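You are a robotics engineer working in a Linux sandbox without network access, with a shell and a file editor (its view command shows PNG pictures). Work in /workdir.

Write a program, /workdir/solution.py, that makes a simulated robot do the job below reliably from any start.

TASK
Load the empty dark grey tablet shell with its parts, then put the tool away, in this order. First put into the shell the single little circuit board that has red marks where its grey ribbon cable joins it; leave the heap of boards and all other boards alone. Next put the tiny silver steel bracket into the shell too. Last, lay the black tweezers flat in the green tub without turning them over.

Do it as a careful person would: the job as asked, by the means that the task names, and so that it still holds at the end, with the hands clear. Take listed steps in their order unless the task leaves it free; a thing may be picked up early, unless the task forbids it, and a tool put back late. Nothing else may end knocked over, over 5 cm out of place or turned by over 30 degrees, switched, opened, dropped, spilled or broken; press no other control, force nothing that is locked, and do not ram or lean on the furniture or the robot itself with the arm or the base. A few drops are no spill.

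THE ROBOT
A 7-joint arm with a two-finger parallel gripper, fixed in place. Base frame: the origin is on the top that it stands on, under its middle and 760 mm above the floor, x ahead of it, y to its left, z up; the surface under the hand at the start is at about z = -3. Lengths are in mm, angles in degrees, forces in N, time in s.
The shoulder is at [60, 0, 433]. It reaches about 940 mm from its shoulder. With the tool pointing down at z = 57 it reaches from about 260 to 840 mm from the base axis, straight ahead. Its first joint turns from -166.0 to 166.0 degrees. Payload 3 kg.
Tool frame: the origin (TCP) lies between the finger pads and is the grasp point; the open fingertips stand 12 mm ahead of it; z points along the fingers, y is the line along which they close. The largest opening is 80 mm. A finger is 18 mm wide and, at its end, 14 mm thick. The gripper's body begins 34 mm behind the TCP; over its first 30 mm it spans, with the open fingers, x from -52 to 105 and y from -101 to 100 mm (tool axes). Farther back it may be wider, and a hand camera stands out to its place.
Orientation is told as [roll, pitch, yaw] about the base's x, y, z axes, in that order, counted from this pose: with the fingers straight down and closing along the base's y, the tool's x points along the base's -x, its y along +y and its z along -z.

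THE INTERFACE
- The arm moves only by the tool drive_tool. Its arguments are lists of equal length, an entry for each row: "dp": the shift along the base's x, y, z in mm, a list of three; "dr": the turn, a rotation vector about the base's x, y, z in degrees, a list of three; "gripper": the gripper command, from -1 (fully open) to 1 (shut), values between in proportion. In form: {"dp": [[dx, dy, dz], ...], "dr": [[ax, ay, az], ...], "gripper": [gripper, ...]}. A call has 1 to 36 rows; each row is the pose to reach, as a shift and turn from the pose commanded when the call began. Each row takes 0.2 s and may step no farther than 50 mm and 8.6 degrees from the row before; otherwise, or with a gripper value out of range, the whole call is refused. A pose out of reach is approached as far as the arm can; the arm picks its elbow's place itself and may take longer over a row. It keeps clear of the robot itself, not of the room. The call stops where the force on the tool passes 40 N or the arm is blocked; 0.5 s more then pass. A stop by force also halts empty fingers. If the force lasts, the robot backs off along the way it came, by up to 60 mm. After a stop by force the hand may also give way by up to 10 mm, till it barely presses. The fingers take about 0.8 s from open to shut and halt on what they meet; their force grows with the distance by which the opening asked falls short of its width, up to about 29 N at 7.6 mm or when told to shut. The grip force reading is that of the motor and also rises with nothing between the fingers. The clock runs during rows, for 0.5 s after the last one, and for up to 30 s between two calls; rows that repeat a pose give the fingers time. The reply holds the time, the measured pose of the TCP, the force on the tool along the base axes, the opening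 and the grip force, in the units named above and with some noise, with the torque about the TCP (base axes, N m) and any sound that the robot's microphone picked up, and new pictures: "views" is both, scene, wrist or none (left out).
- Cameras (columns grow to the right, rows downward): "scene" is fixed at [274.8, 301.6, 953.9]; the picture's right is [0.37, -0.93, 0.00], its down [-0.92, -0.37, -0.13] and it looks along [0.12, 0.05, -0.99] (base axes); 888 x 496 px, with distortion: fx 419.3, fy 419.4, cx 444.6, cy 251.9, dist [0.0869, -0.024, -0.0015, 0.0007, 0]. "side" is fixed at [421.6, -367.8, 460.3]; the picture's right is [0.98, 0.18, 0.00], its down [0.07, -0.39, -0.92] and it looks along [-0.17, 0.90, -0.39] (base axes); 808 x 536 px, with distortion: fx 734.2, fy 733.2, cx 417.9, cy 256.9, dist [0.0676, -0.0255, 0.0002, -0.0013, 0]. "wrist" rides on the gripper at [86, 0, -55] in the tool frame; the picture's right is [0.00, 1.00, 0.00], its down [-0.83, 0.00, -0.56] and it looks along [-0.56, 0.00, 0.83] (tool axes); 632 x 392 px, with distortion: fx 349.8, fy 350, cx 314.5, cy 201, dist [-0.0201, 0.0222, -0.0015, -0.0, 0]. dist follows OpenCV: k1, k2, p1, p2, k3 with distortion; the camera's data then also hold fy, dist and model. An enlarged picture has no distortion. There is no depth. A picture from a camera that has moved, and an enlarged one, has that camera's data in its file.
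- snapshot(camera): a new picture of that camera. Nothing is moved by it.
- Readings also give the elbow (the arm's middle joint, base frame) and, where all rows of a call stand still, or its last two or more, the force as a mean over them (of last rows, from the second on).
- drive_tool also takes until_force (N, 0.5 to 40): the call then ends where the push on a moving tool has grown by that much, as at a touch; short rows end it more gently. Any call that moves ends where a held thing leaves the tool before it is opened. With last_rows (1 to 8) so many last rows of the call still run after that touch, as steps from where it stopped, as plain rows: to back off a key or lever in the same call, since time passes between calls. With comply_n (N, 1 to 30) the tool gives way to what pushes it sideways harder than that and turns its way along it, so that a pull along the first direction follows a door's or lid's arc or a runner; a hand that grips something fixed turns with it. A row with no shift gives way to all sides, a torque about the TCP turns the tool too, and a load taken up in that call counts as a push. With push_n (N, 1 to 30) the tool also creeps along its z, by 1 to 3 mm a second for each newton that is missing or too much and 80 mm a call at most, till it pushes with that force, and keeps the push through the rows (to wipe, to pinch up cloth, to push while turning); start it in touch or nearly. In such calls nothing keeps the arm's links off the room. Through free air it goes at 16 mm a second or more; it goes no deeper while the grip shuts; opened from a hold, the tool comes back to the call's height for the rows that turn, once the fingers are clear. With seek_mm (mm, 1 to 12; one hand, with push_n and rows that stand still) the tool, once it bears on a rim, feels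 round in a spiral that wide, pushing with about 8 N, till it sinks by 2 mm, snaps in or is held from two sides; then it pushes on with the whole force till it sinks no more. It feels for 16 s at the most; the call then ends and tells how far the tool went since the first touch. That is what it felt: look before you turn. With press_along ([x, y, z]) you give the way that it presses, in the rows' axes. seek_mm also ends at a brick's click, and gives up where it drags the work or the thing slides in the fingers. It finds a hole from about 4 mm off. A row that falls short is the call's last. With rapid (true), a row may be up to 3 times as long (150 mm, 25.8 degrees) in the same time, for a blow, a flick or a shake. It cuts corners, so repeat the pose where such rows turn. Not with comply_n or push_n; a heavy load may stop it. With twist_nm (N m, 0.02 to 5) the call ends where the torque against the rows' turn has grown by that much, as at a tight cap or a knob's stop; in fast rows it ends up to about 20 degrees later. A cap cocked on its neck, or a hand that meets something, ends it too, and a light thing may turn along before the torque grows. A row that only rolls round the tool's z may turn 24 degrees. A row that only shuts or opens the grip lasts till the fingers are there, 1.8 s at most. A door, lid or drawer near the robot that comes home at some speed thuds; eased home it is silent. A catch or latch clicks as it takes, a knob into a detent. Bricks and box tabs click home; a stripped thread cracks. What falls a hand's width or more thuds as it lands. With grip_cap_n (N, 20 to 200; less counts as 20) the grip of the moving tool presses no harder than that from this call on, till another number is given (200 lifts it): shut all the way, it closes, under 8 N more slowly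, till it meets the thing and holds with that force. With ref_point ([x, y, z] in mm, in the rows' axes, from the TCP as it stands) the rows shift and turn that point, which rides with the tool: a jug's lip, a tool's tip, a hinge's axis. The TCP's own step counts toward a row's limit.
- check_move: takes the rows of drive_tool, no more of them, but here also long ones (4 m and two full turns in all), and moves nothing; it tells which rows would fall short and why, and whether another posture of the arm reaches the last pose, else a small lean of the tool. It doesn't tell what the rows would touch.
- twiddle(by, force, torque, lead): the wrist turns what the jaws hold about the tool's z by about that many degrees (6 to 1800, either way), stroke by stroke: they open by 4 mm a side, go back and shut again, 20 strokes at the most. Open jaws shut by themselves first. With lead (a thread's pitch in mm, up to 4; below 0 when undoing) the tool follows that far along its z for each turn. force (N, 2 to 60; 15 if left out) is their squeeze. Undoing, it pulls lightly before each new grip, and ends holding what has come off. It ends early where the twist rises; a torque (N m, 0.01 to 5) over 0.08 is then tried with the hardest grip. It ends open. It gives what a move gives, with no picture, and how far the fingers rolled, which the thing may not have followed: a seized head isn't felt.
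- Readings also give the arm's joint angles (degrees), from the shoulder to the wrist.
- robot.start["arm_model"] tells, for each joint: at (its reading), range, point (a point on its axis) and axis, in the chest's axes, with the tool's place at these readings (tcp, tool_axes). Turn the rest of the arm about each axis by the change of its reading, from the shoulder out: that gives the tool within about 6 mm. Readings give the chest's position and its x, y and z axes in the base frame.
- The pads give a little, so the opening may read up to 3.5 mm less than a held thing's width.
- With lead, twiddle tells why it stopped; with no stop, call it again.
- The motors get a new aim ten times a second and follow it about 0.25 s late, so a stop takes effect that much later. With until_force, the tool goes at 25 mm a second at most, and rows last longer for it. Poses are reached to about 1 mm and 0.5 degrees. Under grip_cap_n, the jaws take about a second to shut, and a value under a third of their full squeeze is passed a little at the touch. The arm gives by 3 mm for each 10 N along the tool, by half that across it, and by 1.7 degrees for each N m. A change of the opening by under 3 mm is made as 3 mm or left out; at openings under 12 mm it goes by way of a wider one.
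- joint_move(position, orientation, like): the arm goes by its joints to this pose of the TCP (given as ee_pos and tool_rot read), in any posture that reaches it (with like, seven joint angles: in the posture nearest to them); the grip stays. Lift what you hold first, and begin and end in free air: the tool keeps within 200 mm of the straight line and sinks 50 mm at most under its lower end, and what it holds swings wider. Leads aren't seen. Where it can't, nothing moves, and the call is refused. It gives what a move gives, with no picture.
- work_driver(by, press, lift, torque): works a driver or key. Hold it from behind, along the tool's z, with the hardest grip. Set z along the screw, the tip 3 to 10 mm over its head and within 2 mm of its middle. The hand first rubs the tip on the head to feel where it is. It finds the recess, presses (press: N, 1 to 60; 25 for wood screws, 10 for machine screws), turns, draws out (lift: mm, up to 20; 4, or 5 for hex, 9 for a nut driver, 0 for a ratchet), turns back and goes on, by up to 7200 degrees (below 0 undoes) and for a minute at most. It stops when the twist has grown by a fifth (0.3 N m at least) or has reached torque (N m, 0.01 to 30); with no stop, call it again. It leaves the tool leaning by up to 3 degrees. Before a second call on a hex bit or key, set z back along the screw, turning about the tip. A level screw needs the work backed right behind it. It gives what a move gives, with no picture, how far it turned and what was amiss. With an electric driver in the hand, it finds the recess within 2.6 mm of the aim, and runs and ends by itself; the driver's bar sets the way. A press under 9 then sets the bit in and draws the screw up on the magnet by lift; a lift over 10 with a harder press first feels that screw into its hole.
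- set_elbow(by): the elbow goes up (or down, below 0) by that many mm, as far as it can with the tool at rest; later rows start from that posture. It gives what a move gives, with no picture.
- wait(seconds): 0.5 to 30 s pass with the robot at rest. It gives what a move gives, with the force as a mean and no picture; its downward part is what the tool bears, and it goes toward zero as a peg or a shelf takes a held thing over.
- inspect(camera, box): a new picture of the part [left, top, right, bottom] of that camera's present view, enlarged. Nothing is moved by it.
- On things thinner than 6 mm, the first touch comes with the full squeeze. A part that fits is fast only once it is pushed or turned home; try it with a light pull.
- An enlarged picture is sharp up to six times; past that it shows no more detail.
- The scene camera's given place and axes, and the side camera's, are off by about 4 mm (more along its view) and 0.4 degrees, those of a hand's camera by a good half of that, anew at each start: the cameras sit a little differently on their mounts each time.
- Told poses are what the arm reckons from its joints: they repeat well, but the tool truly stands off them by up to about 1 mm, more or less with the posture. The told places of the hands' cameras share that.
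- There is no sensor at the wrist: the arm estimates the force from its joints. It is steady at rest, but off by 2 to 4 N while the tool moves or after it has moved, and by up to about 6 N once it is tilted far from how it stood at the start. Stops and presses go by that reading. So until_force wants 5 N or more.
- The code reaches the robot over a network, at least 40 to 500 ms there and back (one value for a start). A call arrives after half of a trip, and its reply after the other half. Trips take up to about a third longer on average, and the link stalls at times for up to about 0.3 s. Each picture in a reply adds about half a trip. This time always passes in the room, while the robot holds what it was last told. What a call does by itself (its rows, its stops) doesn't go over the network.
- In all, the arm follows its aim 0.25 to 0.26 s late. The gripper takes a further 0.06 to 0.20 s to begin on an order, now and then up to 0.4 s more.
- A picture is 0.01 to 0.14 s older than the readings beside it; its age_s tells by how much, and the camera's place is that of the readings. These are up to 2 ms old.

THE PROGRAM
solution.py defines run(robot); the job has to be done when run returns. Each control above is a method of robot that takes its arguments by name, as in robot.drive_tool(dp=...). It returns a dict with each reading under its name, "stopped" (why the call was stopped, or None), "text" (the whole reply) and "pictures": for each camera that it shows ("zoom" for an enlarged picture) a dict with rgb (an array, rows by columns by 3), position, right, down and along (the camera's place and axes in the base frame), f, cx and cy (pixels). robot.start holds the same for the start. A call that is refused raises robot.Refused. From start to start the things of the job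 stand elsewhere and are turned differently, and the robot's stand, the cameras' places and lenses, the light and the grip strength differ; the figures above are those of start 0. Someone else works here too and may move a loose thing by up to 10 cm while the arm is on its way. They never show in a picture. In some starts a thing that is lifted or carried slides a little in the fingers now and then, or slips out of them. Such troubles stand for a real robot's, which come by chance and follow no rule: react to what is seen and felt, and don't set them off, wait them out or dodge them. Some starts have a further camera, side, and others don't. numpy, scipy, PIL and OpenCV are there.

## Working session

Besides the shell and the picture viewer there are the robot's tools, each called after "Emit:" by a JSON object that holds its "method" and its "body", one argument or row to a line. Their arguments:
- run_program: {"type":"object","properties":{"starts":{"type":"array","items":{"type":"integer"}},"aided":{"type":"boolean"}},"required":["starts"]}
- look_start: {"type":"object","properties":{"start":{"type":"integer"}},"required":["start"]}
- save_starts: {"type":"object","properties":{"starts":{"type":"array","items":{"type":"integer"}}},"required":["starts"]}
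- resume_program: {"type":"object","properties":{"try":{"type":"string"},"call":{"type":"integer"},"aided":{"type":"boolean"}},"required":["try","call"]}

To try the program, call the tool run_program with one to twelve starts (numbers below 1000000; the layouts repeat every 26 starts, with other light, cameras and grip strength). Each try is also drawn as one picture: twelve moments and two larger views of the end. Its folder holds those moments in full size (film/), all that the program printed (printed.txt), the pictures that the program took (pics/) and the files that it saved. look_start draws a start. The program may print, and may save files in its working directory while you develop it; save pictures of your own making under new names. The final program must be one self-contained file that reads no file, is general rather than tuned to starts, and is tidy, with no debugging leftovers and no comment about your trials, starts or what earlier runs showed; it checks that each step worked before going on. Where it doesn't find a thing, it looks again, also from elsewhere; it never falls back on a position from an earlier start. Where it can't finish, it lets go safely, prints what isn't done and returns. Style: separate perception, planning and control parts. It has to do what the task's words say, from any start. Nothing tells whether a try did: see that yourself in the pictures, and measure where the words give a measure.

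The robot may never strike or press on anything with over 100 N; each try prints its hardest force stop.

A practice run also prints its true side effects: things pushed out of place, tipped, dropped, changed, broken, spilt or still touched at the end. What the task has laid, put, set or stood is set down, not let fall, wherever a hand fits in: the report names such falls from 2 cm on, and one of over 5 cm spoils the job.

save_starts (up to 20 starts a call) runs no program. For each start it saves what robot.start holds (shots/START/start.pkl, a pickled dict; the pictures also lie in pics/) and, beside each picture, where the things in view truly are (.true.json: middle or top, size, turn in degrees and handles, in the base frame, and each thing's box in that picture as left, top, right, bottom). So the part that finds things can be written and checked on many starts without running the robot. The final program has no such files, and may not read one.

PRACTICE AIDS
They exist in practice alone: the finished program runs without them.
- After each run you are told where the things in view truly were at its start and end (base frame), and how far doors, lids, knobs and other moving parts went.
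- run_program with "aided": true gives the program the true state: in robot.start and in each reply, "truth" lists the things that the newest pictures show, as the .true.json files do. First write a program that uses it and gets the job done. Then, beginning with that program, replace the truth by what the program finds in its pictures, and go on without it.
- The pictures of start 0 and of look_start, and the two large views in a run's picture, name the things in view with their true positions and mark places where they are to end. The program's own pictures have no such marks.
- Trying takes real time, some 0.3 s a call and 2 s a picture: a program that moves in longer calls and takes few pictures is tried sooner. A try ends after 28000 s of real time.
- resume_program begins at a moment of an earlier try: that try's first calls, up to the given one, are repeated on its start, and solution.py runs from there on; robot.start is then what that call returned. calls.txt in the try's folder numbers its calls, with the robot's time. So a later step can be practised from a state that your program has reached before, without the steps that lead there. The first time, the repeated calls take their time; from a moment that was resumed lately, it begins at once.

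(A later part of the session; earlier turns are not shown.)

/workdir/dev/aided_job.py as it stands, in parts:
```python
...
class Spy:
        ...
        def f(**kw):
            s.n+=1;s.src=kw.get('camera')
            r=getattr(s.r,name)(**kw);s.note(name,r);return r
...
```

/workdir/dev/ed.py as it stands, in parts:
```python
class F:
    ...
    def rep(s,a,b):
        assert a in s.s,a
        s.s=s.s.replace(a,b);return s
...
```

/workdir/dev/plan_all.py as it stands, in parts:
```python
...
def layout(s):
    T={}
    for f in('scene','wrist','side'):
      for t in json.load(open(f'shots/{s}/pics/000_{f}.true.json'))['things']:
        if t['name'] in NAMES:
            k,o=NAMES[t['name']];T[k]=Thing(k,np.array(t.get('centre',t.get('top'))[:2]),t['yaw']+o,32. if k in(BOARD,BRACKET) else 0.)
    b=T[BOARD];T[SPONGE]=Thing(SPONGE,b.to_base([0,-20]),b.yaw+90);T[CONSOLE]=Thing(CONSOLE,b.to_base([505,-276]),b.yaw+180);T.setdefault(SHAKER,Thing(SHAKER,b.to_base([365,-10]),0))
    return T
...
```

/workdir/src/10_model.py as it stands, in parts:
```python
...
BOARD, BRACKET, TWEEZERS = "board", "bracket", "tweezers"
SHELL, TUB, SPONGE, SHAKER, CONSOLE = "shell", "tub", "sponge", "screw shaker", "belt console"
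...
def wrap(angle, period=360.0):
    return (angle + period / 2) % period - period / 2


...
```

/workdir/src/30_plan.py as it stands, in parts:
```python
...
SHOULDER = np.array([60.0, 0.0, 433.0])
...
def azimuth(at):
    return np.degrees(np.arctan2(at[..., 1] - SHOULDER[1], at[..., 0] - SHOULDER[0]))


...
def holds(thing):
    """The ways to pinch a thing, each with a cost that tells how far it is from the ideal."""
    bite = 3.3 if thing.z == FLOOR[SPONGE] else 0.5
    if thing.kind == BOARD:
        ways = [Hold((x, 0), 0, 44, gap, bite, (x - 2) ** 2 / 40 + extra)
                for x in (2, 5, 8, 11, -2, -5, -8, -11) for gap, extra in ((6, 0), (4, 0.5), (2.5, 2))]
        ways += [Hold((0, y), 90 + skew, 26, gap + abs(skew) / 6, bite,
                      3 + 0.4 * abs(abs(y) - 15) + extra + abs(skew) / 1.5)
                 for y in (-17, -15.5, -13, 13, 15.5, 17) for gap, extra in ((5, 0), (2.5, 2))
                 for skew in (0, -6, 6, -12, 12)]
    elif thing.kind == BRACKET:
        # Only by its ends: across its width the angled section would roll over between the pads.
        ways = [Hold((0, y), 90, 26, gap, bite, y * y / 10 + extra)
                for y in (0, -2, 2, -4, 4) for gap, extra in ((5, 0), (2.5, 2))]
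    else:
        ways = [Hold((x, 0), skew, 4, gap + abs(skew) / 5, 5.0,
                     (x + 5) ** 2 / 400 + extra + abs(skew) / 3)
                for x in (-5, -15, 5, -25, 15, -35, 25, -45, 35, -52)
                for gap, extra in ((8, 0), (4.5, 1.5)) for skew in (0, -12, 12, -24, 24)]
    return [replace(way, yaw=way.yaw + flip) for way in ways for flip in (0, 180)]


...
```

```bash
cd /workdir && cat src/40_control.py dev/aided_job.py dev/plan_all.py dev/ed.py dev/mont.py
```

```text
# ======================================================================================
# Control
# ======================================================================================

FULLY_OPEN = 80.0
MAX_ROWS = 36
BRISK, CAREFUL, SLOW, CREEP = 40.0, 22.0, 5.0, 0.6      # mm for each row
TOUCH_FORCE, GUARD_FORCE = 5.5, 9.0


class Mishap(Exception):
    """A step went wrong in a way that calls for a fresh look and another attempt."""


class Arm:
    """Moves the hand and the fingers and keeps the newest readings."""

    def __init__(self, robot):
        self.robot = robot
        self.reading = robot.start
        self.opening = FULLY_OPEN

    @property
    def pose(self):
        roll, pitch, yaw = self.reading["tool_rot"]
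        return Pose(np.array(self.reading["ee_pos"], float), yaw, pitch, roll)

    @property
    def width(self):
        return self.reading["width"]

    def _drive(self, poses, openings, **options):
        """Runs the rows; returns why they were stopped, or None."""
        now = self.pose
        self.reading = self.robot.drive_tool(
            dp=[(pose.at - now.at).tolist() for pose in poses],
            dr=[(pose.turn * now.turn.inv()).as_rotvec(degrees=True).tolist() for pose in poses],
            gripper=[float(1 - 2 * opening / FULLY_OPEN) for opening in openings], **options)
        return self.reading["stopped"]

    def _follow(self, goals, step, **options):
        path = []
        for goal in goals:
            path += plan_path(path[-1] if path else self.pose, goal, step)
        for first in range(0, len(path), MAX_ROWS):
            rows = path[first:first + MAX_ROWS]
            stopped = self._drive(rows, [self.opening] * len(rows), **options)
            if stopped:
                return stopped
        return None

    def move(self, *goals, step=BRISK):
        """Goes through the poses in free air."""
        stopped = self._follow(goals, step)
        if stopped:
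            raise Mishap(stopped)

    def travel(self, goal, height, step=BRISK):
        """Goes to the pose, crossing over no lower than the height."""
        now = self.pose
        way = [pose.at_height(height) for pose in (now, goal) if pose.at[2] < height - 2]
        self.move(*way, goal, step=step)

    def feel(self, goal, step, force):
        """Goes towards the pose until something is touched; tells whether the move ended early."""
        return self._follow([goal], step, until_force=force) is not None

    def work_fingers(self, gently_to, then, contact):
        """Moves the fingers in small steps to one opening, then on to another.

        A hand that leans sideways rises or sinks with them, until they meet the thing at the opening
        `contact`, so that its lower finger stays at one height."""
        count = max(1, int(abs(gently_to - self.width) / 3.2))
        steps = np.clip([*np.linspace(self.width, gently_to, count + 1)[1:], then, then, then], 0, FULLY_OPEN)
        rise = (np.maximum(steps, contact) - max(self.width, contact)) / 2
        rise *= abs(np.sin(np.radians(self.pose.roll)))
        self.opening = then
        self._drive([self.pose.raised(by) for by in rise], steps)


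import pickle,time
NAMES={'returned board':(BOARD,0),'steel bracket':(BRACKET,0),'tweezers':(TWEEZERS,180),'tablet shell':(SHELL,90),'green pass tub inside':(TUB,90),'screw shaker':(SHAKER,0)}
class Spy:
    def __init__(s,robot):
        s.r=robot;s.start=robot.start;s.Refused=robot.Refused;s.T={};s.raw={};s.log=[];s.tag='start';s.n=0;s.w=80;s.src=None;s.note('start',robot.start)
    def note(s,name,r):
        seen=[]
        for t in r.get('truth',[]):
            s.raw[t['name']]=t
            if t['name'] in NAMES:
                k,o=NAMES[t['name']];c=t.get('centre',t.get('top'));seen.append(k)
                z=t['foot_top_z'][0] if k in(BOARD,BRACKET) else 0
                if k==TWEEZERS:z=c[2]-4
                s.T[k]=Thing(k,np.array(c[:2]),t['yaw']+o,z,t.get('tilt',0))
        for cam,p in r.get('pictures',{}).items():
            s.log.append(dict(n=s.n,cam=cam,tag=s.tag,seen=seen,pic={k:v for k,v in p.items() if k!='rgb'},T={k:(*t.xy,t.yaw,t.z,t.score) for k,t in s.T.items()},width=getattr(s,'w',80),src=getattr(s,'src',cam)))
        if 'ee_pos' in r:
            s.w=r['width']
            print(s.n,s.tag,r['time'],r['ee_pos'],r['tool_rot'],'Fz',r['wrist_force'][2],'w',r['width'],r['grasp_force'],'q4,7',r['joint angles'][3],r['joint angles'][6],(r['stopped'] or '')[:90],[l for l in r['text'].split('\n') if 'sound' in l or 'short' in l or 'heard' in l] or '')
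    def __getattr__(s,name):
        def f(**kw):
            s.n+=1;s.src=kw.get('camera')
            r=getattr(s.r,name)(**kw);s.note(name,r);return r
        return f
def show(t):return f'{t.kind} {t.xy.round(1)} yaw {wrap(t.yaw):.0f} z {t.z} tilt {t.score}'
def run(robot):
    R=Spy(robot);arm=Arm(R);T=R.T
    b=T[BOARD];T[SPONGE]=Thing(SPONGE,b.to_base([0,-20]),b.yaw+90)
    T[CONSOLE]=Thing(CONSOLE,b.to_base([505,-276]),b.yaw+180)
    T.setdefault(SHAKER,Thing(SHAKER,b.to_base([365,-10]),0))
    for l in R.log:l['T']={k:(*t.xy,t.yaw,t.z,t.score) for k,t in T.items()}
    c=robot.start['pictures']['scene'];rng=np.random.default_rng(int(abs(c['position'][0])*10))
    for k in(SPONGE,TWEEZERS):
        d=np.r_[T[k].xy+rng.uniform(-50,50,2),0]-c['position'];z=d@c['along'];u,v=c['cx']+c['f']*(d@c['right'])/z,c['cy']+c['f']*(d@c['down'])/z
        w=300*c['f']/z;h=w*496/888;u=np.clip(u,w,888-w);v=np.clip(v,h,496-h)
        R.tag='zoom '+k;R.inspect(camera='scene',box=[int(u-w),int(v-h),int(u+w),int(v+h)])
    def look(tag):R.tag=tag;R.snapshot(camera='wrist')
    for k in(SHELL,TWEEZERS):
        spot=np.r_[T[k].xy+rng.uniform(-70,70,2),0]
        arm.travel(plan_view(spot,270,azimuth(spot)),270);look('survey '+k)
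    for kind,hk,H in((BOARD,SHELL,115),(BRACKET,SHELL,95),(TWEEZERS,TUB,95)):
      for attempt in range(4):
        try:
            arm.opening=80
            if T[kind].z>50:break
            t=T[kind];print(show(t));others=lambda:[x for x in T.values() if x.kind!=kind]
            for it in range(3):
                t=T[kind];t0=time.time()
                places=berths(kind,T[hk],others());g=plan_transfer(t,places,others());stage=False
                if g is None:raise Mishap('NO GRASP')
                print('PLAN',g.hold,g.pose,round(g.cost,1),'stage',stage,round(time.time()-t0,1),'s')
                arm.travel(plan_view(np.r_[t.xy,t.z],t.z+(110 if kind==TWEEZERS else 85),g.pose.yaw),110);look('close '+kind)
                if T[kind].shift_from(t)>3:print('MOVED at close',show(T[kind]));continue
                arm.opening=g.hold.opening
                arm.move(g.pose.raised(60),g.pose.raised(35),step=CAREFUL);look('low '+kind)
                if T[kind].shift_from(t)>3:print('MOVED at low',show(T[kind]));continue
                break
            R.tag='descend'
            arm.feel(g.pose.raised(4),SLOW,GUARD_FORCE)
            if t.z>20:arm.feel(g.pose.raised(-1.2),1.0,TOUCH_FORCE)
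            else:
                arm.feel(g.pose.raised(-6),CREEP,TOUCH_FORCE);arm.move(arm.pose.raised(0.5))
            arm.work_fingers(g.hold.width-3,0,g.hold.width)
            R.tag='lift';arm.move(arm.pose.raised(15),step=SLOW);arm.move(arm.pose.at_height(H),step=CAREFUL);look('lifted '+kind);print(show(T[kind]))
            if arm.width<0.5:raise Mishap('empty')
            if stage:
                places=[(0,replace(t,xy=t.xy-90*spin(azimuth(t.xy))[:,0],yaw=t.yaw+d)) for d in(0,-20,20,-40,40)]
            rel=plan_release(g,places,others())
            if not stage:
                h0=T[hk]
                R.tag='carry';arm.travel(plan_view(np.r_[h0.xy,0],H,rel.pose.yaw),H,CAREFUL);look('home '+kind)
                if T[hk].shift_from(h0)>3:print('MOVED home',show(T[hk]));rel=plan_release(g,berths(kind,T[hk],others()),others())
            print('REL',rel.pose,show(rel.thing),round(rel.cost,1));print(show(T[kind]))
            lead=np.r_[spin(rel.thing.yaw)[:,0],0]*(1 if kind==BOARD else 0)
            R.tag='lower';arm.travel(rel.pose.raised(65 if kind==BOARD else 45).shifted(lead*25),H,CAREFUL);look('over '+kind);print(show(T[kind]))
            arm.feel(rel.pose.raised(5),SLOW,GUARD_FORCE)
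            arm.feel(rel.pose.raised(-5),CREEP,TOUCH_FORCE);arm.move(arm.pose.raised(1.0))
            w=max(rel.hold.width+2*RELEASE_GAP,13);arm.work_fingers(w,w,g.hold.width)
            arm.move(arm.pose.raised(15),step=SLOW);arm.travel(plan_view(np.r_[rel.thing.xy if stage else T[hk].xy,0],150,rel.pose.yaw),100);look('done '+kind)
            print('RESULT',show(T[kind]),'err',round(T[kind].shift_from(rel.thing),1))
            if T[hk].covers(T[kind].outline()):break
        except Mishap as e:
            print('MISHAP',e);look('mishap '+kind);arm.opening=80;p=arm.pose;arm.travel(plan_view(np.r_[p.at[:2],0],220,p.yaw),150);look('lost '+kind);print(show(T[kind]))
    R.tag='end';R.snapshot(camera='scene')
    pickle.dump(R.log,open('log.pkl','wb'))
    print('\n'*3+' '*3000)
import sys,json,time;sys.path.insert(0,'.')
from solution import *
NAMES={'returned board':(BOARD,0),'steel bracket':(BRACKET,0),'tweezers':(TWEEZERS,180),'tablet shell':(SHELL,90),'green pass tub inside':(TUB,90),'screw shaker':(SHAKER,0)}
def layout(s):
    T={}
    for f in('scene','wrist','side'):
      for t in json.load(open(f'shots/{s}/pics/000_{f}.true.json'))['things']:
        if t['name'] in NAMES:
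            k,o=NAMES[t['name']];T[k]=Thing(k,np.array(t.get('centre',t.get('top'))[:2]),t['yaw']+o,32. if k in(BOARD,BRACKET) else 0.)
    b=T[BOARD];T[SPONGE]=Thing(SPONGE,b.to_base([0,-20]),b.yaw+90);T[CONSOLE]=Thing(CONSOLE,b.to_base([505,-276]),b.yaw+180);T.setdefault(SHAKER,Thing(SHAKER,b.to_base([365,-10]),0))
    return T
if __name__=='__main__':
  for s in range(26):
    T=layout(s);o=f'{s:2d} ';t0=time.time()
    for k,h in((BOARD,SHELL),(BRACKET,SHELL),(TWEEZERS,TUB)):
        ot=[x for x in T.values() if x.kind!=k];pl=berths(k,T[h],ot);g=plan_transfer(T[k],pl,ot)
        if not g:o+='| NONE ';continue
        r=plan_release(g,pl,ot);T[k]=r.thing
        o+=f'| {g.hold.spot} {g.hold.yaw%180} g{g.hold.gap:.0f} {g.pose.pitch:.0f},{g.pose.roll:.0f} c{g.cost:.0f} > {r.pose.pitch:.0f},{r.pose.roll:.0f} c{r.cost:.0f} '
    print(o,round(time.time()-t0,1))
class F:
    def __init__(s,p):s.p=p;s.s=open(p).read()
    def sub(s,a,b,new):
        i=s.s.index(a);j=s.s.index(b,i) if b else len(s.s);s.s=s.s[:i]+new+s.s[j:];return s
    def rep(s,a,b):
        assert a in s.s,a
        s.s=s.s.replace(a,b);return s
    def __enter__(s):return s
    def __exit__(s,t,*a):
        if t is None:open(s.p,'w').write(s.s)
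import cv2,sys,numpy as np
def mont(ims,cols,out,scale=1.0,labels=None):
    h=max(i.shape[0] for i in ims);w=max(i.shape[1] for i in ims)
    rows=(len(ims)+cols-1)//cols
    M=np.zeros((rows*h,cols*w,3),np.uint8)
    for k,i in enumerate(ims):
        i=i.copy()
        if i.ndim==2:i=cv2.cvtColor(i,cv2.COLOR_GRAY2BGR)
        if labels: cv2.putText(i,str(labels[k]),(5,20),0,0.7,(0,255,255),2)
        M[k//cols*h:k//cols*h+i.shape[0],k%cols*w:k%cols*w+i.shape[1]]=i
    if scale!=1:M=cv2.resize(M,None,fx=scale,fy=scale,interpolation=cv2.INTER_AREA if scale<1 else cv2.INTER_CUBIC)
    cv2.imwrite(out,M)
if __name__=='__main__':
    out,cols,scale=sys.argv[1],int(sys.argv[2]),float(sys.argv[3])
    fs=sys.argv[4:]
    mont([cv2.imread(f) for f in fs],cols,out,scale,['/'.join([f.split('/')[1],f.split('/')[-1][:-4]]) for f in fs])
```

```bash
cd /workdir && cat src/10_model.py src/30_plan.py src/40_control.py dev/aided_job.py > solution.py && cat > dev/t2.py <<'E'
import sys;sys.path.insert(0,'.');sys.path.insert(0,'dev')
from plan_all import *
for s in range(26):
    T=layout(s)
    print(s,' | '.join(f"{k[:3]} r{np.linalg.norm(T[k].xy-SHOULDER[:2]):.0f} az{azimuth(T[k].xy):.0f} rel{wrap(T[k].yaw-azimuth(T[k].xy)):.0f}" for k in(BOARD,BRACKET,TWEEZERS,SHELL,TUB)))
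E
python3 dev/t2.py
```

```text
0 boa r699 az59 rel-104 | bra r665 az62 rel137 | twe r526 az28 rel-60 | she r482 az69 rel-24 | tub r458 az47 rel178
1 boa r784 az-96 rel-174 | bra r785 az-92 rel153 | twe r488 az-81 rel58 | she r856 az-76 rel78 | tub r636 az-77 rel77
2 boa r750 az74 rel-74 | bra r716 az72 rel-2 | twe r722 az44 rel69 | she r537 az67 rel-175 | tub r622 az53 rel-143
3 boa r869 az-45 rel-45 | bra r821 az-47 rel-101 | twe r847 az-56 rel-134 | she r688 az-56 rel-117 | tub r872 az-63 rel-117
4 boa r640 az56 rel-101 | bra r580 az55 rel140 | twe r673 az36 rel49 | she r420 az66 rel158 | tub r410 az40 rel-175
5 boa r640 az56 rel-101 | bra r593 az58 rel-175 | twe r490 az23 rel87 | she r415 az70 rel76 | tub r410 az40 rel-175
6 boa r666 az65 rel-110 | bra r656 az67 rel-40 | twe r637 az55 rel-83 | she r453 az74 rel158 | tub r412 az54 rel171
7 boa r728 az81 rel-81 | bra r691 az82 rel-96 | twe r663 az51 rel-69 | she r499 az77 rel11 | tub r568 az62 rel-152
8 boa r728 az81 rel-81 | bra r696 az79 rel-91 | twe r808 az69 rel-43 | she r499 az78 rel20 | tub r568 az62 rel-152
9 boa r750 az74 rel-74 | bra r697 az72 rel108 | twe r804 az60 rel-128 | she r542 az67 rel40 | tub r622 az53 rel-143
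10 boa r699 az59 rel-104 | bra r652 az59 rel121 | twe r685 az43 rel-136 | she r474 az65 rel162 | tub r458 az47 rel178
11 boa r734 az-96 rel-174 | bra r732 az-93 rel142 | twe r387 az-73 rel-22 | she r780 az-79 rel-99 | tub r587 az-76 rel76
12 boa r734 az-96 rel-174 | bra r710 az-92 rel-95 | twe r417 az-79 rel4 | she r808 az-75 rel77 | tub r587 az-76 rel76
13 boa r728 az81 rel-81 | bra r674 az81 rel99 | twe r655 az56 rel-132 | she r430 az82 rel-170 | tub r568 az62 rel-152
14 boa r699 az59 rel-104 | bra r646 az60 rel75 | twe r668 az40 rel-166 | she r492 az76 rel-113 | tub r458 az47 rel178
15 boa r750 az74 rel-74 | bra r726 az75 rel-165 | twe r806 az45 rel143 | she r532 az68 rel41 | tub r622 az53 rel-143
16 boa r682 az51 rel-96 | bra r697 az53 rel-12 | twe r641 az35 rel-115 | she r402 az63 rel164 | tub r466 az34 rel-169
17 boa r666 az65 rel-110 | bra r625 az63 rel-23 | twe r652 az50 rel86 | she r430 az84 rel143 | tub r412 az54 rel171
18 boa r699 az59 rel-104 | bra r655 az60 rel-35 | twe r719 az44 rel122 | she r496 az67 rel179 | tub r458 az47 rel178
19 boa r661 az3 rel-93 | bra r618 az2 rel-136 | twe r733 az5 rel-94 | she r374 az12 rel170 | tub r459 az-16 rel-164
20 boa r715 az26 rel-71 | bra r663 az25 rel110 | twe r840 az13 rel67 | she r423 az20 rel-153 | tub r600 az5 rel-140
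21 boa r699 az59 rel-104 | bra r667 az62 rel-67 | twe r644 az42 rel-162 | she r493 az71 rel-30 | tub r458 az47 rel178
22 boa r750 az74 rel-74 | bra r707 az74 rel-2 | twe r776 az44 rel-9 | she r537 az67 rel-168 | tub r622 az53 rel-143
23 boa r734 az-96 rel-174 | bra r730 az-92 rel2 | twe r676 az-92 rel91 | she r810 az-79 rel-114 | tub r587 az-76 rel76
24 boa r750 az74 rel-74 | bra r697 az72 rel108 | twe r843 az64 rel-109 | she r543 az67 rel34 | tub r622 az53 rel-143
25 boa r784 az-96 rel-174 | bra r780 az-92 rel2 | twe r708 az-88 rel171 | she r832 az-80 rel67 | tub r636 az-77 rel77
```

View /workdir/shots/3/pics/000_scene.png

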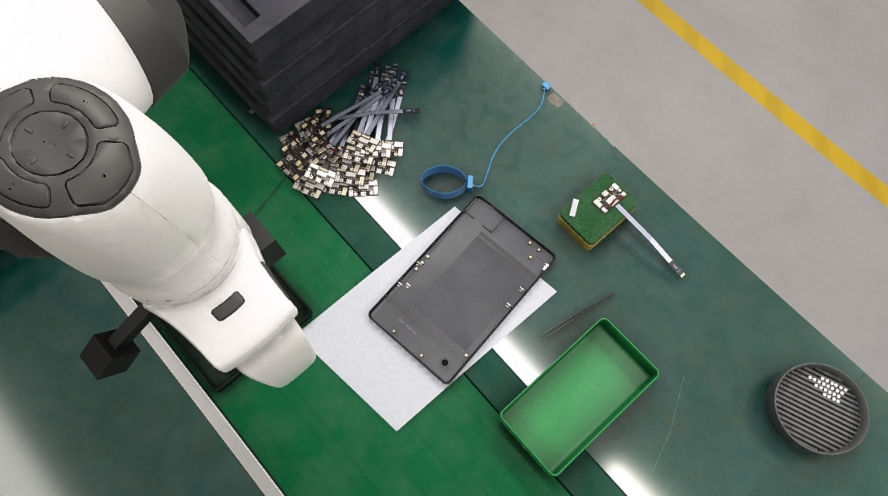

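```bash
cd /workdir && python3 - <<'E'
import sys;sys.path.insert(0,'dev')
from ed import F
with F('src/30_plan.py') as f:
    f.rep("(-5, -15, 5, -25, 15, -35, 25, -45, 35, -52)","(-5, -15, 5, -25, 15, -35, 25, -45, 35, -52, 45)")
E
cat src/10_model.py src/30_plan.py src/40_control.py dev/aided_job.py > solution.py && python3 dev/plan_all.py | grep -E "^( 3| 8| 9|15|20|22|24)"
```

```text
 3 | NONE | (0, 0) 90 g5 -24,0 c4 > -24,0 c2 | NONE  3.0
 8 | (-5, 0) 0 g6 0,0 c2 > 0,0 c3 | (0, 0) 90 g5 0,0 c0 > 0,0 c2 | (-35, 0) 0 g8 12,0 c4 > 12,0 c4  9.4
 9 | (2, 0) 0 g6 0,0 c1 > 0,0 c3 | (0, 0) 90 g5 0,0 c0 > 0,0 c2 | (25, 0) 0 g8 -4,-8 c9 > -4,0 c3  3.3
15 | (2, 0) 0 g6 0,0 c0 > 0,0 c3 | (0, 0) 90 g5 0,0 c0 > 0,0 c2 | (25, 0) 0 g8 12,0 c5 > 12,0 c4  6.0
20 | (2, 0) 0 g6 0,0 c1 > 0,0 c3 | (0, 0) 90 g5 0,0 c0 > 0,0 c2 | (-52, 0) 0 g8 -24,-12 c21 > -20,0 c5  2.3
22 | (8, 0) 0 g6 0,0 c2 > 0,0 c4 | (0, 0) 90 g5 0,0 c0 > 0,0 c3 | (-35, 0) 0 g8 0,0 c4 > 0,0 c2  4.9
24 | (2, 0) 0 g6 0,0 c1 > 0,0 c4 | (0, 0) 90 g5 0,0 c0 > 0,0 c2 | (45, 0) 168 g7 -28,-12 c30 > -24,0 c6  3.2
```

Emit:
{"method": "run_program", "body": {
  "starts": [2,8],
  "aided": true
}}

```text
start 2: the program ran to its end; ended at 151 s after 84 calls; force stops 0; side effects: none; picture: runs/008_start2/film.png
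truly, at the start (base frame, mm): returned board middle [270.0, 720.0, 34.0], turned 0.0 degrees; tablet shell middle [273.0, 493.0, 5.0], turned 162.0 degrees; steel bracket middle [278.0, 682.0, 34.0], turned 70.0 degrees; tweezers middle [575.0, 506.0, 4.0], turned -67.0 degrees; green pass tub inside top [430.0, 500.0, 2.0], turned 180.0 degrees; foam sheet middle [218.0, 429.0, 0.0], its own corners [[314.0, 581.0, 1.0], [127.0, 561.0, 1.0], [121.0, 276.0, -2.0], [308.0, 297.0, -2.0]], 100% lying open; strap snap middle [119.0, 598.0, 11.0], turned 44.0 degrees; wrist strap middle [92.0, 571.0, 11.0], its own corners [[114.0, 595.0, 1.0], [117.0, 593.0, 1.0], [116.0, 592.0, 22.0], [114.0, 595.0, 22.0]], 17% lying open; charging board middle [17.0, 481.0, 1.0], turned 142.0 degrees; charging board middle [-5.0, 477.0, 13.0], turned 128.0 degrees; charging board middle [7.0, 522.0, 2.0], turned 125.0 degrees; sponge middle [270.0, 700.0, 16.0]; charging board middle [-11.0, 531.0, 17.0], turned 133.0 degrees; charging board middle [-3.0, 493.0, 5.0], turned 132.0 degrees; charging board middle [-20.0, 506.0, 19.0], turned 126.0 degrees; charging board middle [-8.0, 522.0, 9.0], turned 129.0 degrees
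truly, at the end (base frame, mm): returned board middle [253.0, 456.0, 5.0], turned 52.0 degrees; tablet shell middle [273.0, 494.0, 5.0], turned 163.0 degrees; steel bracket middle [261.0, 526.0, 3.0], turned 53.0 degrees; tweezers middle [431.0, 500.0, 6.0], turned -90.0 degrees; green pass tub inside top [430.0, 500.0, 2.0], turned 180.0 degrees; green pass tub middle [430.0, 500.0, 18.0], turned 180.0 degrees; tweezer leg middle [428.0, 501.0, 6.0], turned to -0.0 degrees (shut 0.0, open 3.0); ribbon cable middle [323.0, 544.0, 4.0], turned to -0.6 degrees (shut 0.0, open 120.0); ribbon cable middle [282.0, 492.0, 4.0], turned to 0.6 degrees (shut 0.0, open 120.0); foam sheet middle [218.0, 429.0, 0.0], its own corners [[314.0, 581.0, 1.0], [127.0, 561.0, 1.0], [121.0, 276.0, -2.0], [308.0, 297.0, -2.0]], 100% lying open; emergency stop middle [715.0, 469.0, 86.0], slid to 0.0 (shut 0.0, open 6.0); sponge middle [297.0, 715.0, 16.0]; screw shaker middle [635.0, 710.0, 15.0], turned -160.0 degrees; strap snap middle [119.0, 598.0, 11.0], turned 44.0 degrees; wrist strap middle [92.0, 571.0, 11.0], its own corners [[114.0, 595.0, 1.0], [117.0, 593.0, 1.0], [116.0, 592.0, 22.0], [114.0, 595.0, 22.0]], 17% lying open; ribbon cable middle [726.0, 223.0, 3.0], turned to -0.6 degrees (shut 0.0, open 120.0)
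truly, parts that move: emergency stop slides from 0 (shut) to 6 (open) mm: 0 at the start, 0 to 0 on the way, 0 at the end; tweezer leg turns from 0 (shut) to 3 (open) degrees: -0 at the start, -0 to 2.8 on the way, -0 at the end; belt stop button slides from 0 (shut) to 4 (open) mm: -0 at the start, -0 to -0 on the way, -0 at the end; ribbon cable turns from 0 (shut) to 120 (open) degrees: 8.2 at the start, 8.2 to 8.6 on the way, 8.6 at the end; ribbon cable turns from 0 (shut) to 120 (open) degrees: -0.6 at the start, -0.6 to -0.6 on the way, -0.6 at the end; ribbon cable turns from 0 (shut) to 120 (open) degrees: 4.4 at the start, 4.4 to 5.2 on the way, 5.2 at the end; ribbon cable turns from 0 (shut) to 120 (open) degrees: -0.6 at the start, -0.6 to -0.6 on the way, -0.6 at the end; ribbon cable turns from 0 (shut) to 120 (open) degrees: 0.6 at the start, 0.6 to 0.6 on the way, 0.6 at the end

start 8: the program ran to its end; ended at 144 s after 71 calls; force stops 0; side effects: none; picture: runs/008_start8/film.png
truly, at the start (base frame, mm): returned board middle [170.0, 720.0, 34.0], turned 0.0 degrees; tablet shell middle [166.0, 488.0, 5.0], turned 8.0 degrees; steel bracket middle [192.0, 683.0, 34.0], turned -12.0 degrees; tweezers middle [347.0, 755.0, 4.0], turned -154.0 degrees; green pass tub inside top [330.0, 500.0, 2.0], turned 180.0 degrees; foam sheet middle [118.0, 429.0, 0.0], its own corners [[214.0, 582.0, 1.0], [27.0, 561.0, 1.0], [21.0, 276.0, -2.0], [208.0, 297.0, -2.0]], 100% lying open; charging board middle [-105.0, 477.0, 13.0], turned 128.0 degrees; charging board middle [-83.0, 481.0, 1.0], turned 142.0 degrees; charging board middle [-114.0, 451.0, 3.0], turned 126.0 degrees; charging board middle [-136.0, 447.0, 10.0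], turned 116.0 degrees; charging board middle [-125.0, 486.0, 15.0], turned 120.0 degrees; charging board middle [-137.0, 423.0, 3.0], turned 112.0 degrees; charging board middle [-103.0, 493.0, 5.0], turned 132.0 degrees; charging board middle [-120.0, 506.0, 19.0], turned 126.0 degrees; charging board middle [-116.0, 499.0, 11.0], turned 122.0 degrees; face-down charging board middle [-153.0, 444.0, 5.0], turned 109.0 degrees
truly, at the end (base frame, mm): returned board middle [155.0, 528.0, 5.0], turned -62.0 degrees; tablet shell middle [167.0, 488.0, 5.0], turned 9.0 degrees; steel bracket middle [150.0, 458.0, 5.0], turned -61.0 degrees; tweezers middle [330.0, 500.0, 6.0], turned 90.0 degrees; green pass tub inside top [330.0, 500.0, 2.0], turned 180.0 degrees; green pass tub middle [330.0, 500.0, 18.0], turned 180.0 degrees; tweezer leg middle [333.0, 499.0, 6.0], turned to -0.0 degrees (shut 0.0, open 3.0); ribbon cable middle [207.0, 429.0, 6.0], turned to -4.6 degrees (shut 0.0, open 120.0); ribbon cable middle [177.0, 487.0, 4.0], turned to 0.6 degrees (shut 0.0, open 120.0); foam sheet middle [118.0, 429.0, 0.0], its own corners [[214.0, 582.0, 1.0], [27.0, 561.0, 1.0], [21.0, 276.0, -2.0], [208.0, 297.0, -2.0]], 100% lying open; emergency stop middle [615.0, 469.0, 86.0], slid to 0.0 (shut 0.0, open 6.0); sponge middle [170.0, 697.0, 16.0]; tiny screw middle [506.0, 734.0, 17.0], turned -139.0 degrees; screw shaker middle [535.0, 710.0, 15.0], turned -160.0 degrees; tiny screw middle [511.0, 736.0, 17.0], turned -39.0 degrees; tiny screw middle [517.0, 732.0, 17.0], turned 78.0 degrees
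truly, parts that move: ribbon cable turns from 0 (shut) to 120 (open) degrees: 8.2 at the start, 8.2 to 8.8 on the way, 8.8 at the end; ribbon cable turns from 0 (shut) to 120 (open) degrees: 4.4 at the start, 4.4 to 4.7 on the way, 4.7 at the end; tweezer leg turns from 0 (shut) to 3 (open) degrees: -0 at the start, -0 to 2.8 on the way, -0 at the end; ribbon cable turns from 0 (shut) to 120 (open) degrees: -8.6 at the start, -8.6 to -8.6 on the way, -8.6 at the end; ribbon cable turns from 0 (shut) to 120 (open) degrees: 9.2 at the start, 9.2 to 9.2 on the way, 9.2 at the end; ribbon cable turns from 0 (shut) to 120 (open) degrees: 17.9 at the start, 17.9 to 17.9 on the way, 17.9 at the end; ribbon cable turns from 0 (shut) to 120 (open) degrees: 7.4 at the start, 7.4 to 7.4 on the way, 7.4 at the end; ribbon cable turns from 0 (shut) to 120 (open) degrees: 22.3 at the start, 22.3 to 22.3 on the way, 22.3 at the end
```

```bash
cd /workdir; grep -E "MOVED|MISHAP|RESULT|PLAN|^(board|bracket|tweezers)" runs/008_start2/printed.txt runs/008_start8/printed.txt -h | cut -c1-150; ls runs/008_start2 runs/008_start2/pics | head -20
```

```text
board [270. 720.] yaw 0 z 32.0 tilt 0
PLAN Hold(spot=(0, 15.5), yaw=90, width=26, gap=5.0, bite=3.3, cost=3.2) Pose(at=array([270. , 735.5,  44. ]), yaw=90.0, pitch=np.float64(0.0), roll=n
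MISHAP stopped in row 5: the held thing left the tool; the commanded pose is now the measured one
board [268. 722.] yaw -3 z 32.0 tilt 0
board [268. 722.] yaw -3 z 32.0 tilt 0
PLAN Hold(spot=(-5, 0), yaw=180, width=44, gap=6, bite=3.3, cost=1.225) Pose(at=array([263.00685233, 722.26167978,  44.        ]), yaw=177.0, pitch=np
board [268. 722.] yaw -3 z 103.0 tilt 2
board [280. 501.] yaw 52 z 104.0 tilt 1
board [268. 474.] yaw 52 z 67.0 tilt 2
RESULT board [253. 455.] yaw 52 z 3.0 tilt 0 err 0.4
bracket [228. 681.] yaw 94 z -2.0 tilt 162
PLAN Hold(spot=(0, 2), yaw=90, width=26, gap=5, bite=0.5, cost=0.4) Pose(at=array([226.0048719 , 680.86048705,  10.        ]), yaw=184.0, pitch=np.flo
bracket [228. 680.] yaw 94 z 80.0 tilt 162
bracket [271. 495.] yaw 53 z 81.0 tilt 162
bracket [261. 526.] yaw 53 z 46.0 tilt 162
RESULT bracket [261. 526.] yaw 53 z 1.0 tilt 162 err 0.1
tweezers [575. 506.] yaw 113 z 0.0 tilt 1
PLAN Hold(spot=(5, 0), yaw=0, width=4, gap=8.0, bite=5.0, cost=0.25) Pose(at=array([573.04634436, 510.60252427,  12.        ]), yaw=113.0, pitch=np.fl
tweezers [575. 506.] yaw 115 z 80.0 tilt 10
tweezers [430. 499.] yaw 92 z 79.0 tilt 10
tweezers [430. 500.] yaw 91 z 44.0 tilt 10
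RESULT tweezers [431. 500.] yaw 90 z 2.0 tilt 1 err 1.0
board [170. 720.] yaw 0 z 32.0 tilt 0
PLAN Hold(spot=(-5, 0), yaw=180, width=44, gap=6, bite=3.3, cost=1.225) Pose(at=array([165., 720.,  44.]), yaw=180.0, pitch=np.float64(0.0), roll=np.f
board [170. 721.] yaw 0 z 103.0 tilt 1
board [173. 477.] yaw -62 z 103.0 tilt 2
board [166. 506.] yaw -62 z 67.0 tilt 2
RESULT board [155. 528.] yaw -63 z 3.0 tilt 0 err 2.3
bracket [192. 681.] yaw -11 z 32.0 tilt 0
PLAN Hold(spot=(0, 0), yaw=90, width=26, gap=5, bite=3.3, cost=0.0) Pose(at=array([192., 681.,  44.]), yaw=79.0, pitch=np.float64(0.0), roll=np.float6
bracket [192. 681.] yaw -11 z 84.0 tilt 1
bracket [171. 491.] yaw -61 z 84.0 tilt 1
bracket [151. 458.] yaw -61 z 47.0 tilt 1
RESULT bracket [150. 458.] yaw -61 z 3.0 tilt 0 err 1.0
tweezers [347. 755.] yaw 26 z 0.0 tilt 1
PLAN Hold(spot=(-35, 0), yaw=180, width=4, gap=8.0, bite=5.0, cost=2.25) Pose(at=array([316.59659555, 740.17126885,  13.60897643]), yaw=206.0, pitch=n
tweezers [346. 755.] yaw 27 z 78.0 tilt 3
tweezers [331. 474.] yaw -89 z 70.0 tilt 17
tweezers [329. 500.] yaw -89 z 42.0 tilt 5
RESULT tweezers [330. 500.] yaw -90 z 2.0 tilt 1 err 0.0
runs/008_start2:
calls.txt
film
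film.png
log.pkl
pics
printed.txt
solution.py

runs/008_start2/pics:
000_scene.json
000_scene.png
000_side.json
000_side.png
000_wrist.json
000_wrist.png
001_zoom.json
001_zoom.png
002_zoom.json
002_zoom.png
```

View /workdir/runs/008_start2/film.png

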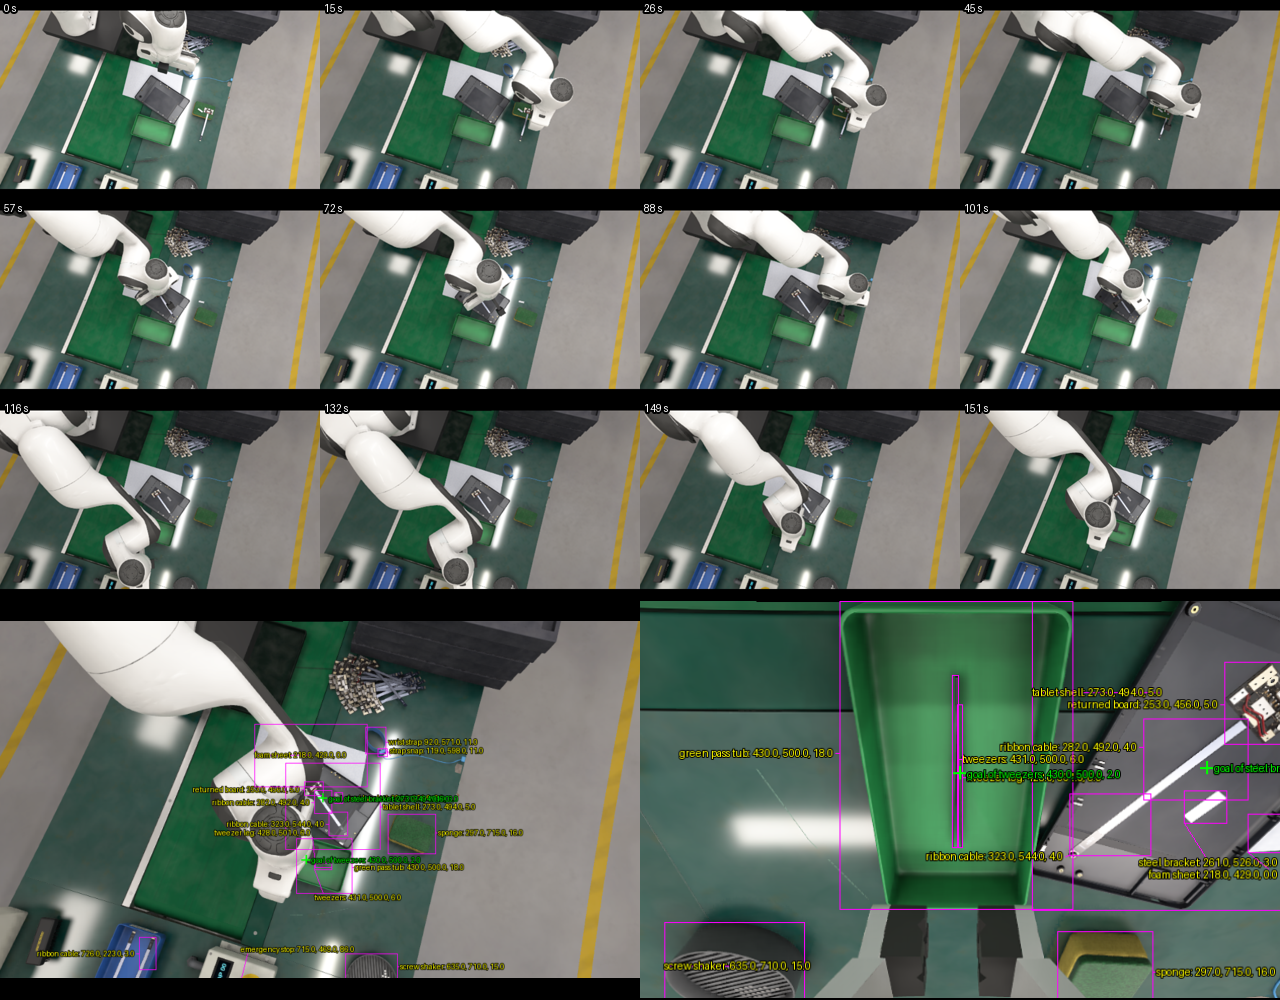

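```bash
cd /workdir && sed -n 4,32p runs/008_start2/printed.txt | cut -c1-170; python3 - <<'E'
import pickle
L=pickle.load(open('runs/008_start2/log.pkl','rb'))
for l in L[:18]:print(l['n'],l['cam'],l['tag'],[float(x) for x in l['T']['bracket']],'bracket' in l['seen'])
E
```

```text
board [270. 720.] yaw 0 z 32.0 tilt 0
PLAN Hold(spot=(0, 15.5), yaw=90, width=26, gap=5.0, bite=3.3, cost=3.2) Pose(at=array([270. , 735.5,  44. ]), yaw=90.0, pitch=np.float64(0.0), roll=np.float64(0.0)) 3.5 
7 survey tweezers 14.6 [269.3, 728.5, 117.1] [0.3, -0.1, 90.0] Fz 1.7 w 79.9 0.0 q4,7 65.6 -14.7  
9 close board 16.4 [270.0, 735.9, 79.5] [-0.2, 0.0, 89.9] Fz 2.4 w 36.0 0.1 q4,7 58.1 -14.2  
11 descend 19.5 [270.1, 735.5, 47.2] [-0.1, 0.0, 89.9] Fz 3.0 w 36.0 0.2 q4,7 53.5 -14.3  
12 descend 21.3 [270.2, 735.9, 43.7] [-0.2, 0.0, 89.9] Fz 3.9 w 36.0 0.1 q4,7 52.7 -14.3  
13 descend 24.4 [269.9, 735.7, 43.8] [-0.1, 0.0, 89.8] Fz 4.2 w 23.8 31.1 q4,7 52.8 -14.3  
14 lift 26.4 [270.0, 735.1, 57.9] [-0.1, 0.0, 89.8] Fz 2.1 w 23.8 31.3 q4,7 55.6 -14.2  
15 lift 28.2 [270.6, 735.3, 114.0] [0.1, 0.2, 89.8] Fz 1.4 w 0.0 25.2 q4,7 61.4 -14.1 stopped in row 5: the held thing left the tool; the commanded pose is now the measur
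MISHAP stopped in row 5: the held thing left the tool; the commanded pose is now the measured one
17 mishap board 30.6 [270.1, 670.2, 219.4] [0.0, 0.0, 89.8] Fz 2.1 w 79.9 0.1 q4,7 89.7 -14.9  
board [268. 722.] yaw -3 z 32.0 tilt 0
board [268. 722.] yaw -3 z 32.0 tilt 0
PLAN Hold(spot=(-5, 0), yaw=180, width=44, gap=6, bite=3.3, cost=1.225) Pose(at=array([263.00685233, 722.26167978,  44.        ]), yaw=177.0, pitch=np.float64(0.0), roll=
19 lost board 37.8 [259.3, 723.1, 118.1] [0.0, 0.0, 176.8] Fz 2.0 w 79.9 0.1 q4,7 68.6 -92.2  
21 close board 39.7 [263.2, 721.4, 78.7] [0.0, 0.0, 176.9] Fz 3.3 w 56.1 0.0 q4,7 65.5 -92.6  
23 descend 42.7 [262.4, 722.7, 48.3] [0.0, 0.0, 177.4] Fz 2.5 w 56.1 0.1 q4,7 61.3 -93.4  
24 descend 44.7 [262.9, 722.3, 43.3] [0.1, -0.1, 176.9] Fz 3.6 w 56.1 0.1 q4,7 60.4 -93.1  
25 descend 47.1 [263.2, 721.7, 42.9] [0.1, -0.2, 176.8] Fz 3.2 w 42.9 29.6 q4,7 60.7 -93.1  
26 lift 49.1 [263.8, 722.0, 57.5] [0.0, -0.2, 176.8] Fz 1.4 w 42.9 29.8 q4,7 62.5 -93.0  
27 lift 50.9 [263.8, 722.5, 114.9] [0.0, -0.2, 176.8] Fz 1.5 w 42.9 30.2 q4,7 68.2 -93.5  
board [268. 722.] yaw -3 z 103.0 tilt 2
29 carry 54.8 [276.9, 498.2, 115.4] [0.2, 0.2, -128.1] Fz 1.7 w 42.9 29.8 q4,7 123.8 -138.4  
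REL Pose(at=array([250.28558325, 451.27869151,  15.        ]), yaw=np.float64(592.0), pitch=np.float64(0.0), roll=np.float64(0.0)) board [253.4 455.2] yaw 52 z 3.0 tilt 0
board [280. 501.] yaw 52 z 104.0 tilt 1
31 lower 56.9 [265.5, 471.2, 79.1] [-0.4, 0.0, -127.6] Fz 1.4 w 42.9 29.5 q4,7 127.1 -136.0  
board [268. 474.] yaw 52 z 67.0 tilt 2
33 over board 61.1 [250.7, 451.5, 20.5] [0.1, 0.2, -128.0] Fz 2.6 w 42.9 30.0 q4,7 125.7 -127.7  
34 over board 64.6 [250.7, 451.7, 15.8] [0.1, 0.2, -127.9] Fz 2.9 w 42.9 30.3 q4,7 125.1 -127.4 stopped in row 13: the force on the tool changed by as much as was asked; 
0 scene start [278.0, 682.0, 70.0, 32.0, 1.0] True
0 wrist start [278.0, 682.0, 70.0, 32.0, 1.0] True
0 side start [278.0, 682.0, 70.0, 32.0, 1.0] True
1 zoom zoom sponge [278.0, 682.0, 70.0, 32.0, 1.0] True
2 zoom zoom tweezers [278.0, 682.0, 70.0, 32.0, 1.0] True
4 wrist survey shell [278.0, 682.0, 70.0, 32.0, 1.0] True
6 wrist survey tweezers [278.0, 682.0, 70.0, 32.0, 1.0] True
8 wrist close board [278.0, 682.0, 70.0, 32.0, 1.0] True
10 wrist low board [278.0, 682.0, 70.0, 32.0, 1.0] True
16 wrist mishap board [278.0, 682.0, 69.0, 32.0, 0.0] True
18 wrist lost board [278.0, 682.0, 69.0, 32.0, 0.0] True
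20 wrist close board [278.0, 682.0, 69.0, 32.0, 0.0] True
22 wrist low board [278.0, 682.0, 69.0, 32.0, 0.0] True
28 wrist lifted board [228.0, 681.0, 94.0, -2.0, 162.0] True
30 wrist home board [228.0, 681.0, 94.0, -2.0, 162.0] True
32 wrist over board [228.0, 681.0, 94.0, -2.0, 162.0] True
39 wrist done board [228.0, 681.0, 94.0, -2.0, 162.0] True
41 wrist close bracket [228.0, 681.0, 94.0, -2.0, 162.0] True
```

```bash
cd /workdir && P=runs/008_start2/pics; python3 dev/mont.py v/a.png 2 1 $P/008_wrist.png $P/010_wrist.png $P/016_wrist.png $P/020_wrist.png $P/022_wrist.png $P/028_wrist.png
```

```text
[ WARN:0@0.013] global loadsave.cpp:275 findDecoder imread_('runs/008_start2/pics/008_wrist.png'): can't open/read file: check file path/integrity
[ WARN:0@0.022] global loadsave.cpp:275 findDecoder imread_('runs/008_start2/pics/016_wrist.png'): can't open/read file: check file path/integrity
[ WARN:0@0.037] global loadsave.cpp:275 findDecoder imread_('runs/008_start2/pics/028_wrist.png'): can't open/read file: check file path/integrity
Traceback (most recent call last):
  File "/workdir/dev/mont.py", line 16, in <module>
    mont([cv2.imread(f) for f in fs],cols,out,scale,['/'.join([f.split('/')[1],f.split('/')[-1][:-4]]) for f in fs])
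    ~~~~^^^^^^^^^^^^^^^^^^^^^^^^^^^^^^^^^^^^^^^^^^^^^^^^^^^^^^^^^^^^^^^^^^^^^^^^^^^^^^^^^^^^^^^^^^^^^^^^^^^^^^^^^^^^
  File "/workdir/dev/mont.py", line 3, in mont
    h=max(i.shape[0] for i in ims);w=max(i.shape[1] for i in ims)
  File "/workdir/dev/mont.py", line 3, in <genexpr>
    h=max(i.shape[0] for i in ims);w=max(i.shape[1] for i in ims)
          ^^^^^^^
AttributeError: 'NoneType' object has no attribute 'shape'
```

View /workdir/v/a.png

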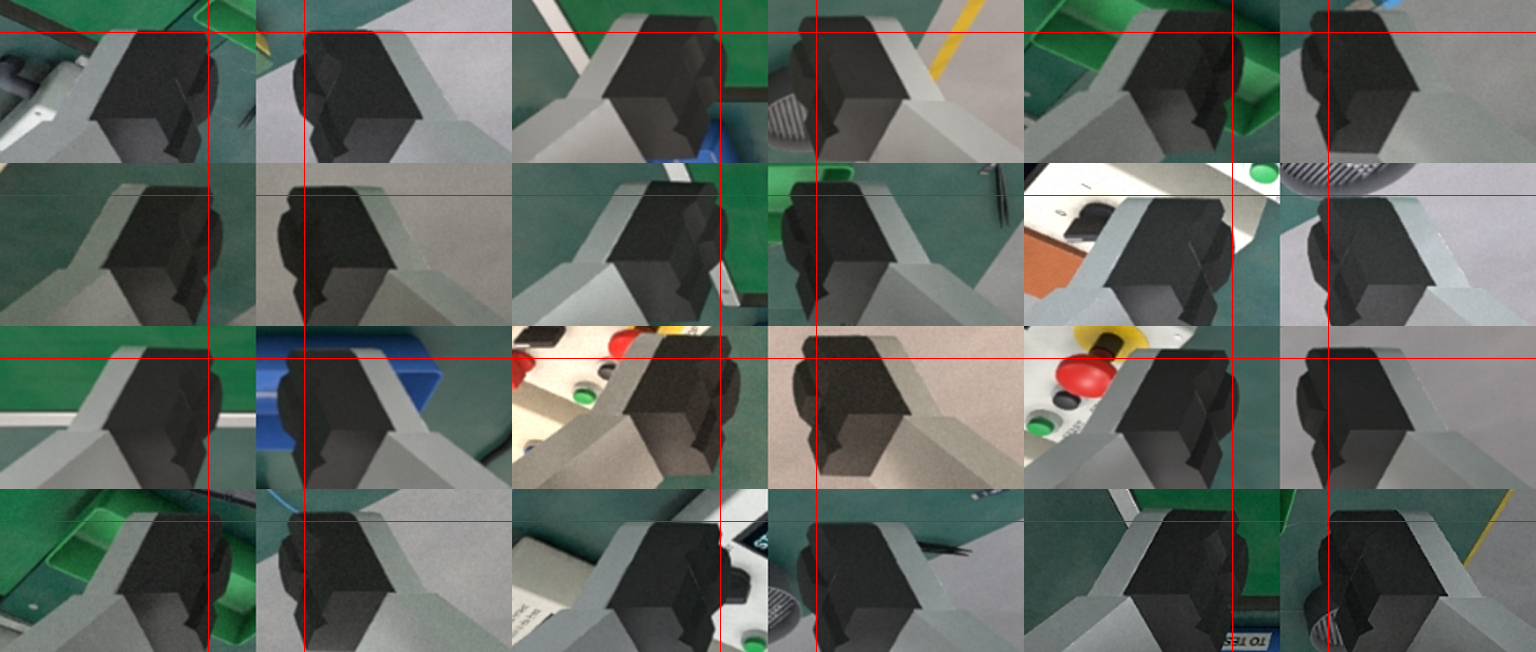

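```bash
cd /workdir && P=runs/008_start2/pics; python3 dev/mont.py v/a.png 2 1 $P/005_wrist.png $P/006_wrist.png $P/007_wrist.png $P/009_wrist.png $P/010_wrist.png $P/011_wrist.png
```

```text
[ WARN:0@0.013] global loadsave.cpp:275 findDecoder imread_('runs/008_start2/pics/005_wrist.png'): can't open/read file: check file path/integrity
[ WARN:0@0.013] global loadsave.cpp:275 findDecoder imread_('runs/008_start2/pics/006_wrist.png'): can't open/read file: check file path/integrity
[ WARN:0@0.024] global loadsave.cpp:275 findDecoder imread_('runs/008_start2/pics/009_wrist.png'): can't open/read file: check file path/integrity
[ WARN:0@0.034] global loadsave.cpp:275 findDecoder imread_('runs/008_start2/pics/011_wrist.png'): can't open/read file: check file path/integrity
Traceback (most recent call last):
  File "/workdir/dev/mont.py", line 16, in <module>
    mont([cv2.imread(f) for f in fs],cols,out,scale,['/'.join([f.split('/')[1],f.split('/')[-1][:-4]]) for f in fs])
    ~~~~^^^^^^^^^^^^^^^^^^^^^^^^^^^^^^^^^^^^^^^^^^^^^^^^^^^^^^^^^^^^^^^^^^^^^^^^^^^^^^^^^^^^^^^^^^^^^^^^^^^^^^^^^^^^
  File "/workdir/dev/mont.py", line 3, in mont
    h=max(i.shape[0] for i in ims);w=max(i.shape[1] for i in ims)
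  File "/workdir/dev/mont.py", line 3, in <genexpr>
    h=max(i.shape[0] for i in ims);w=max(i.shape[1] for i in ims)
          ^^^^^^^
AttributeError: 'NoneType' object has no attribute 'shape'
```

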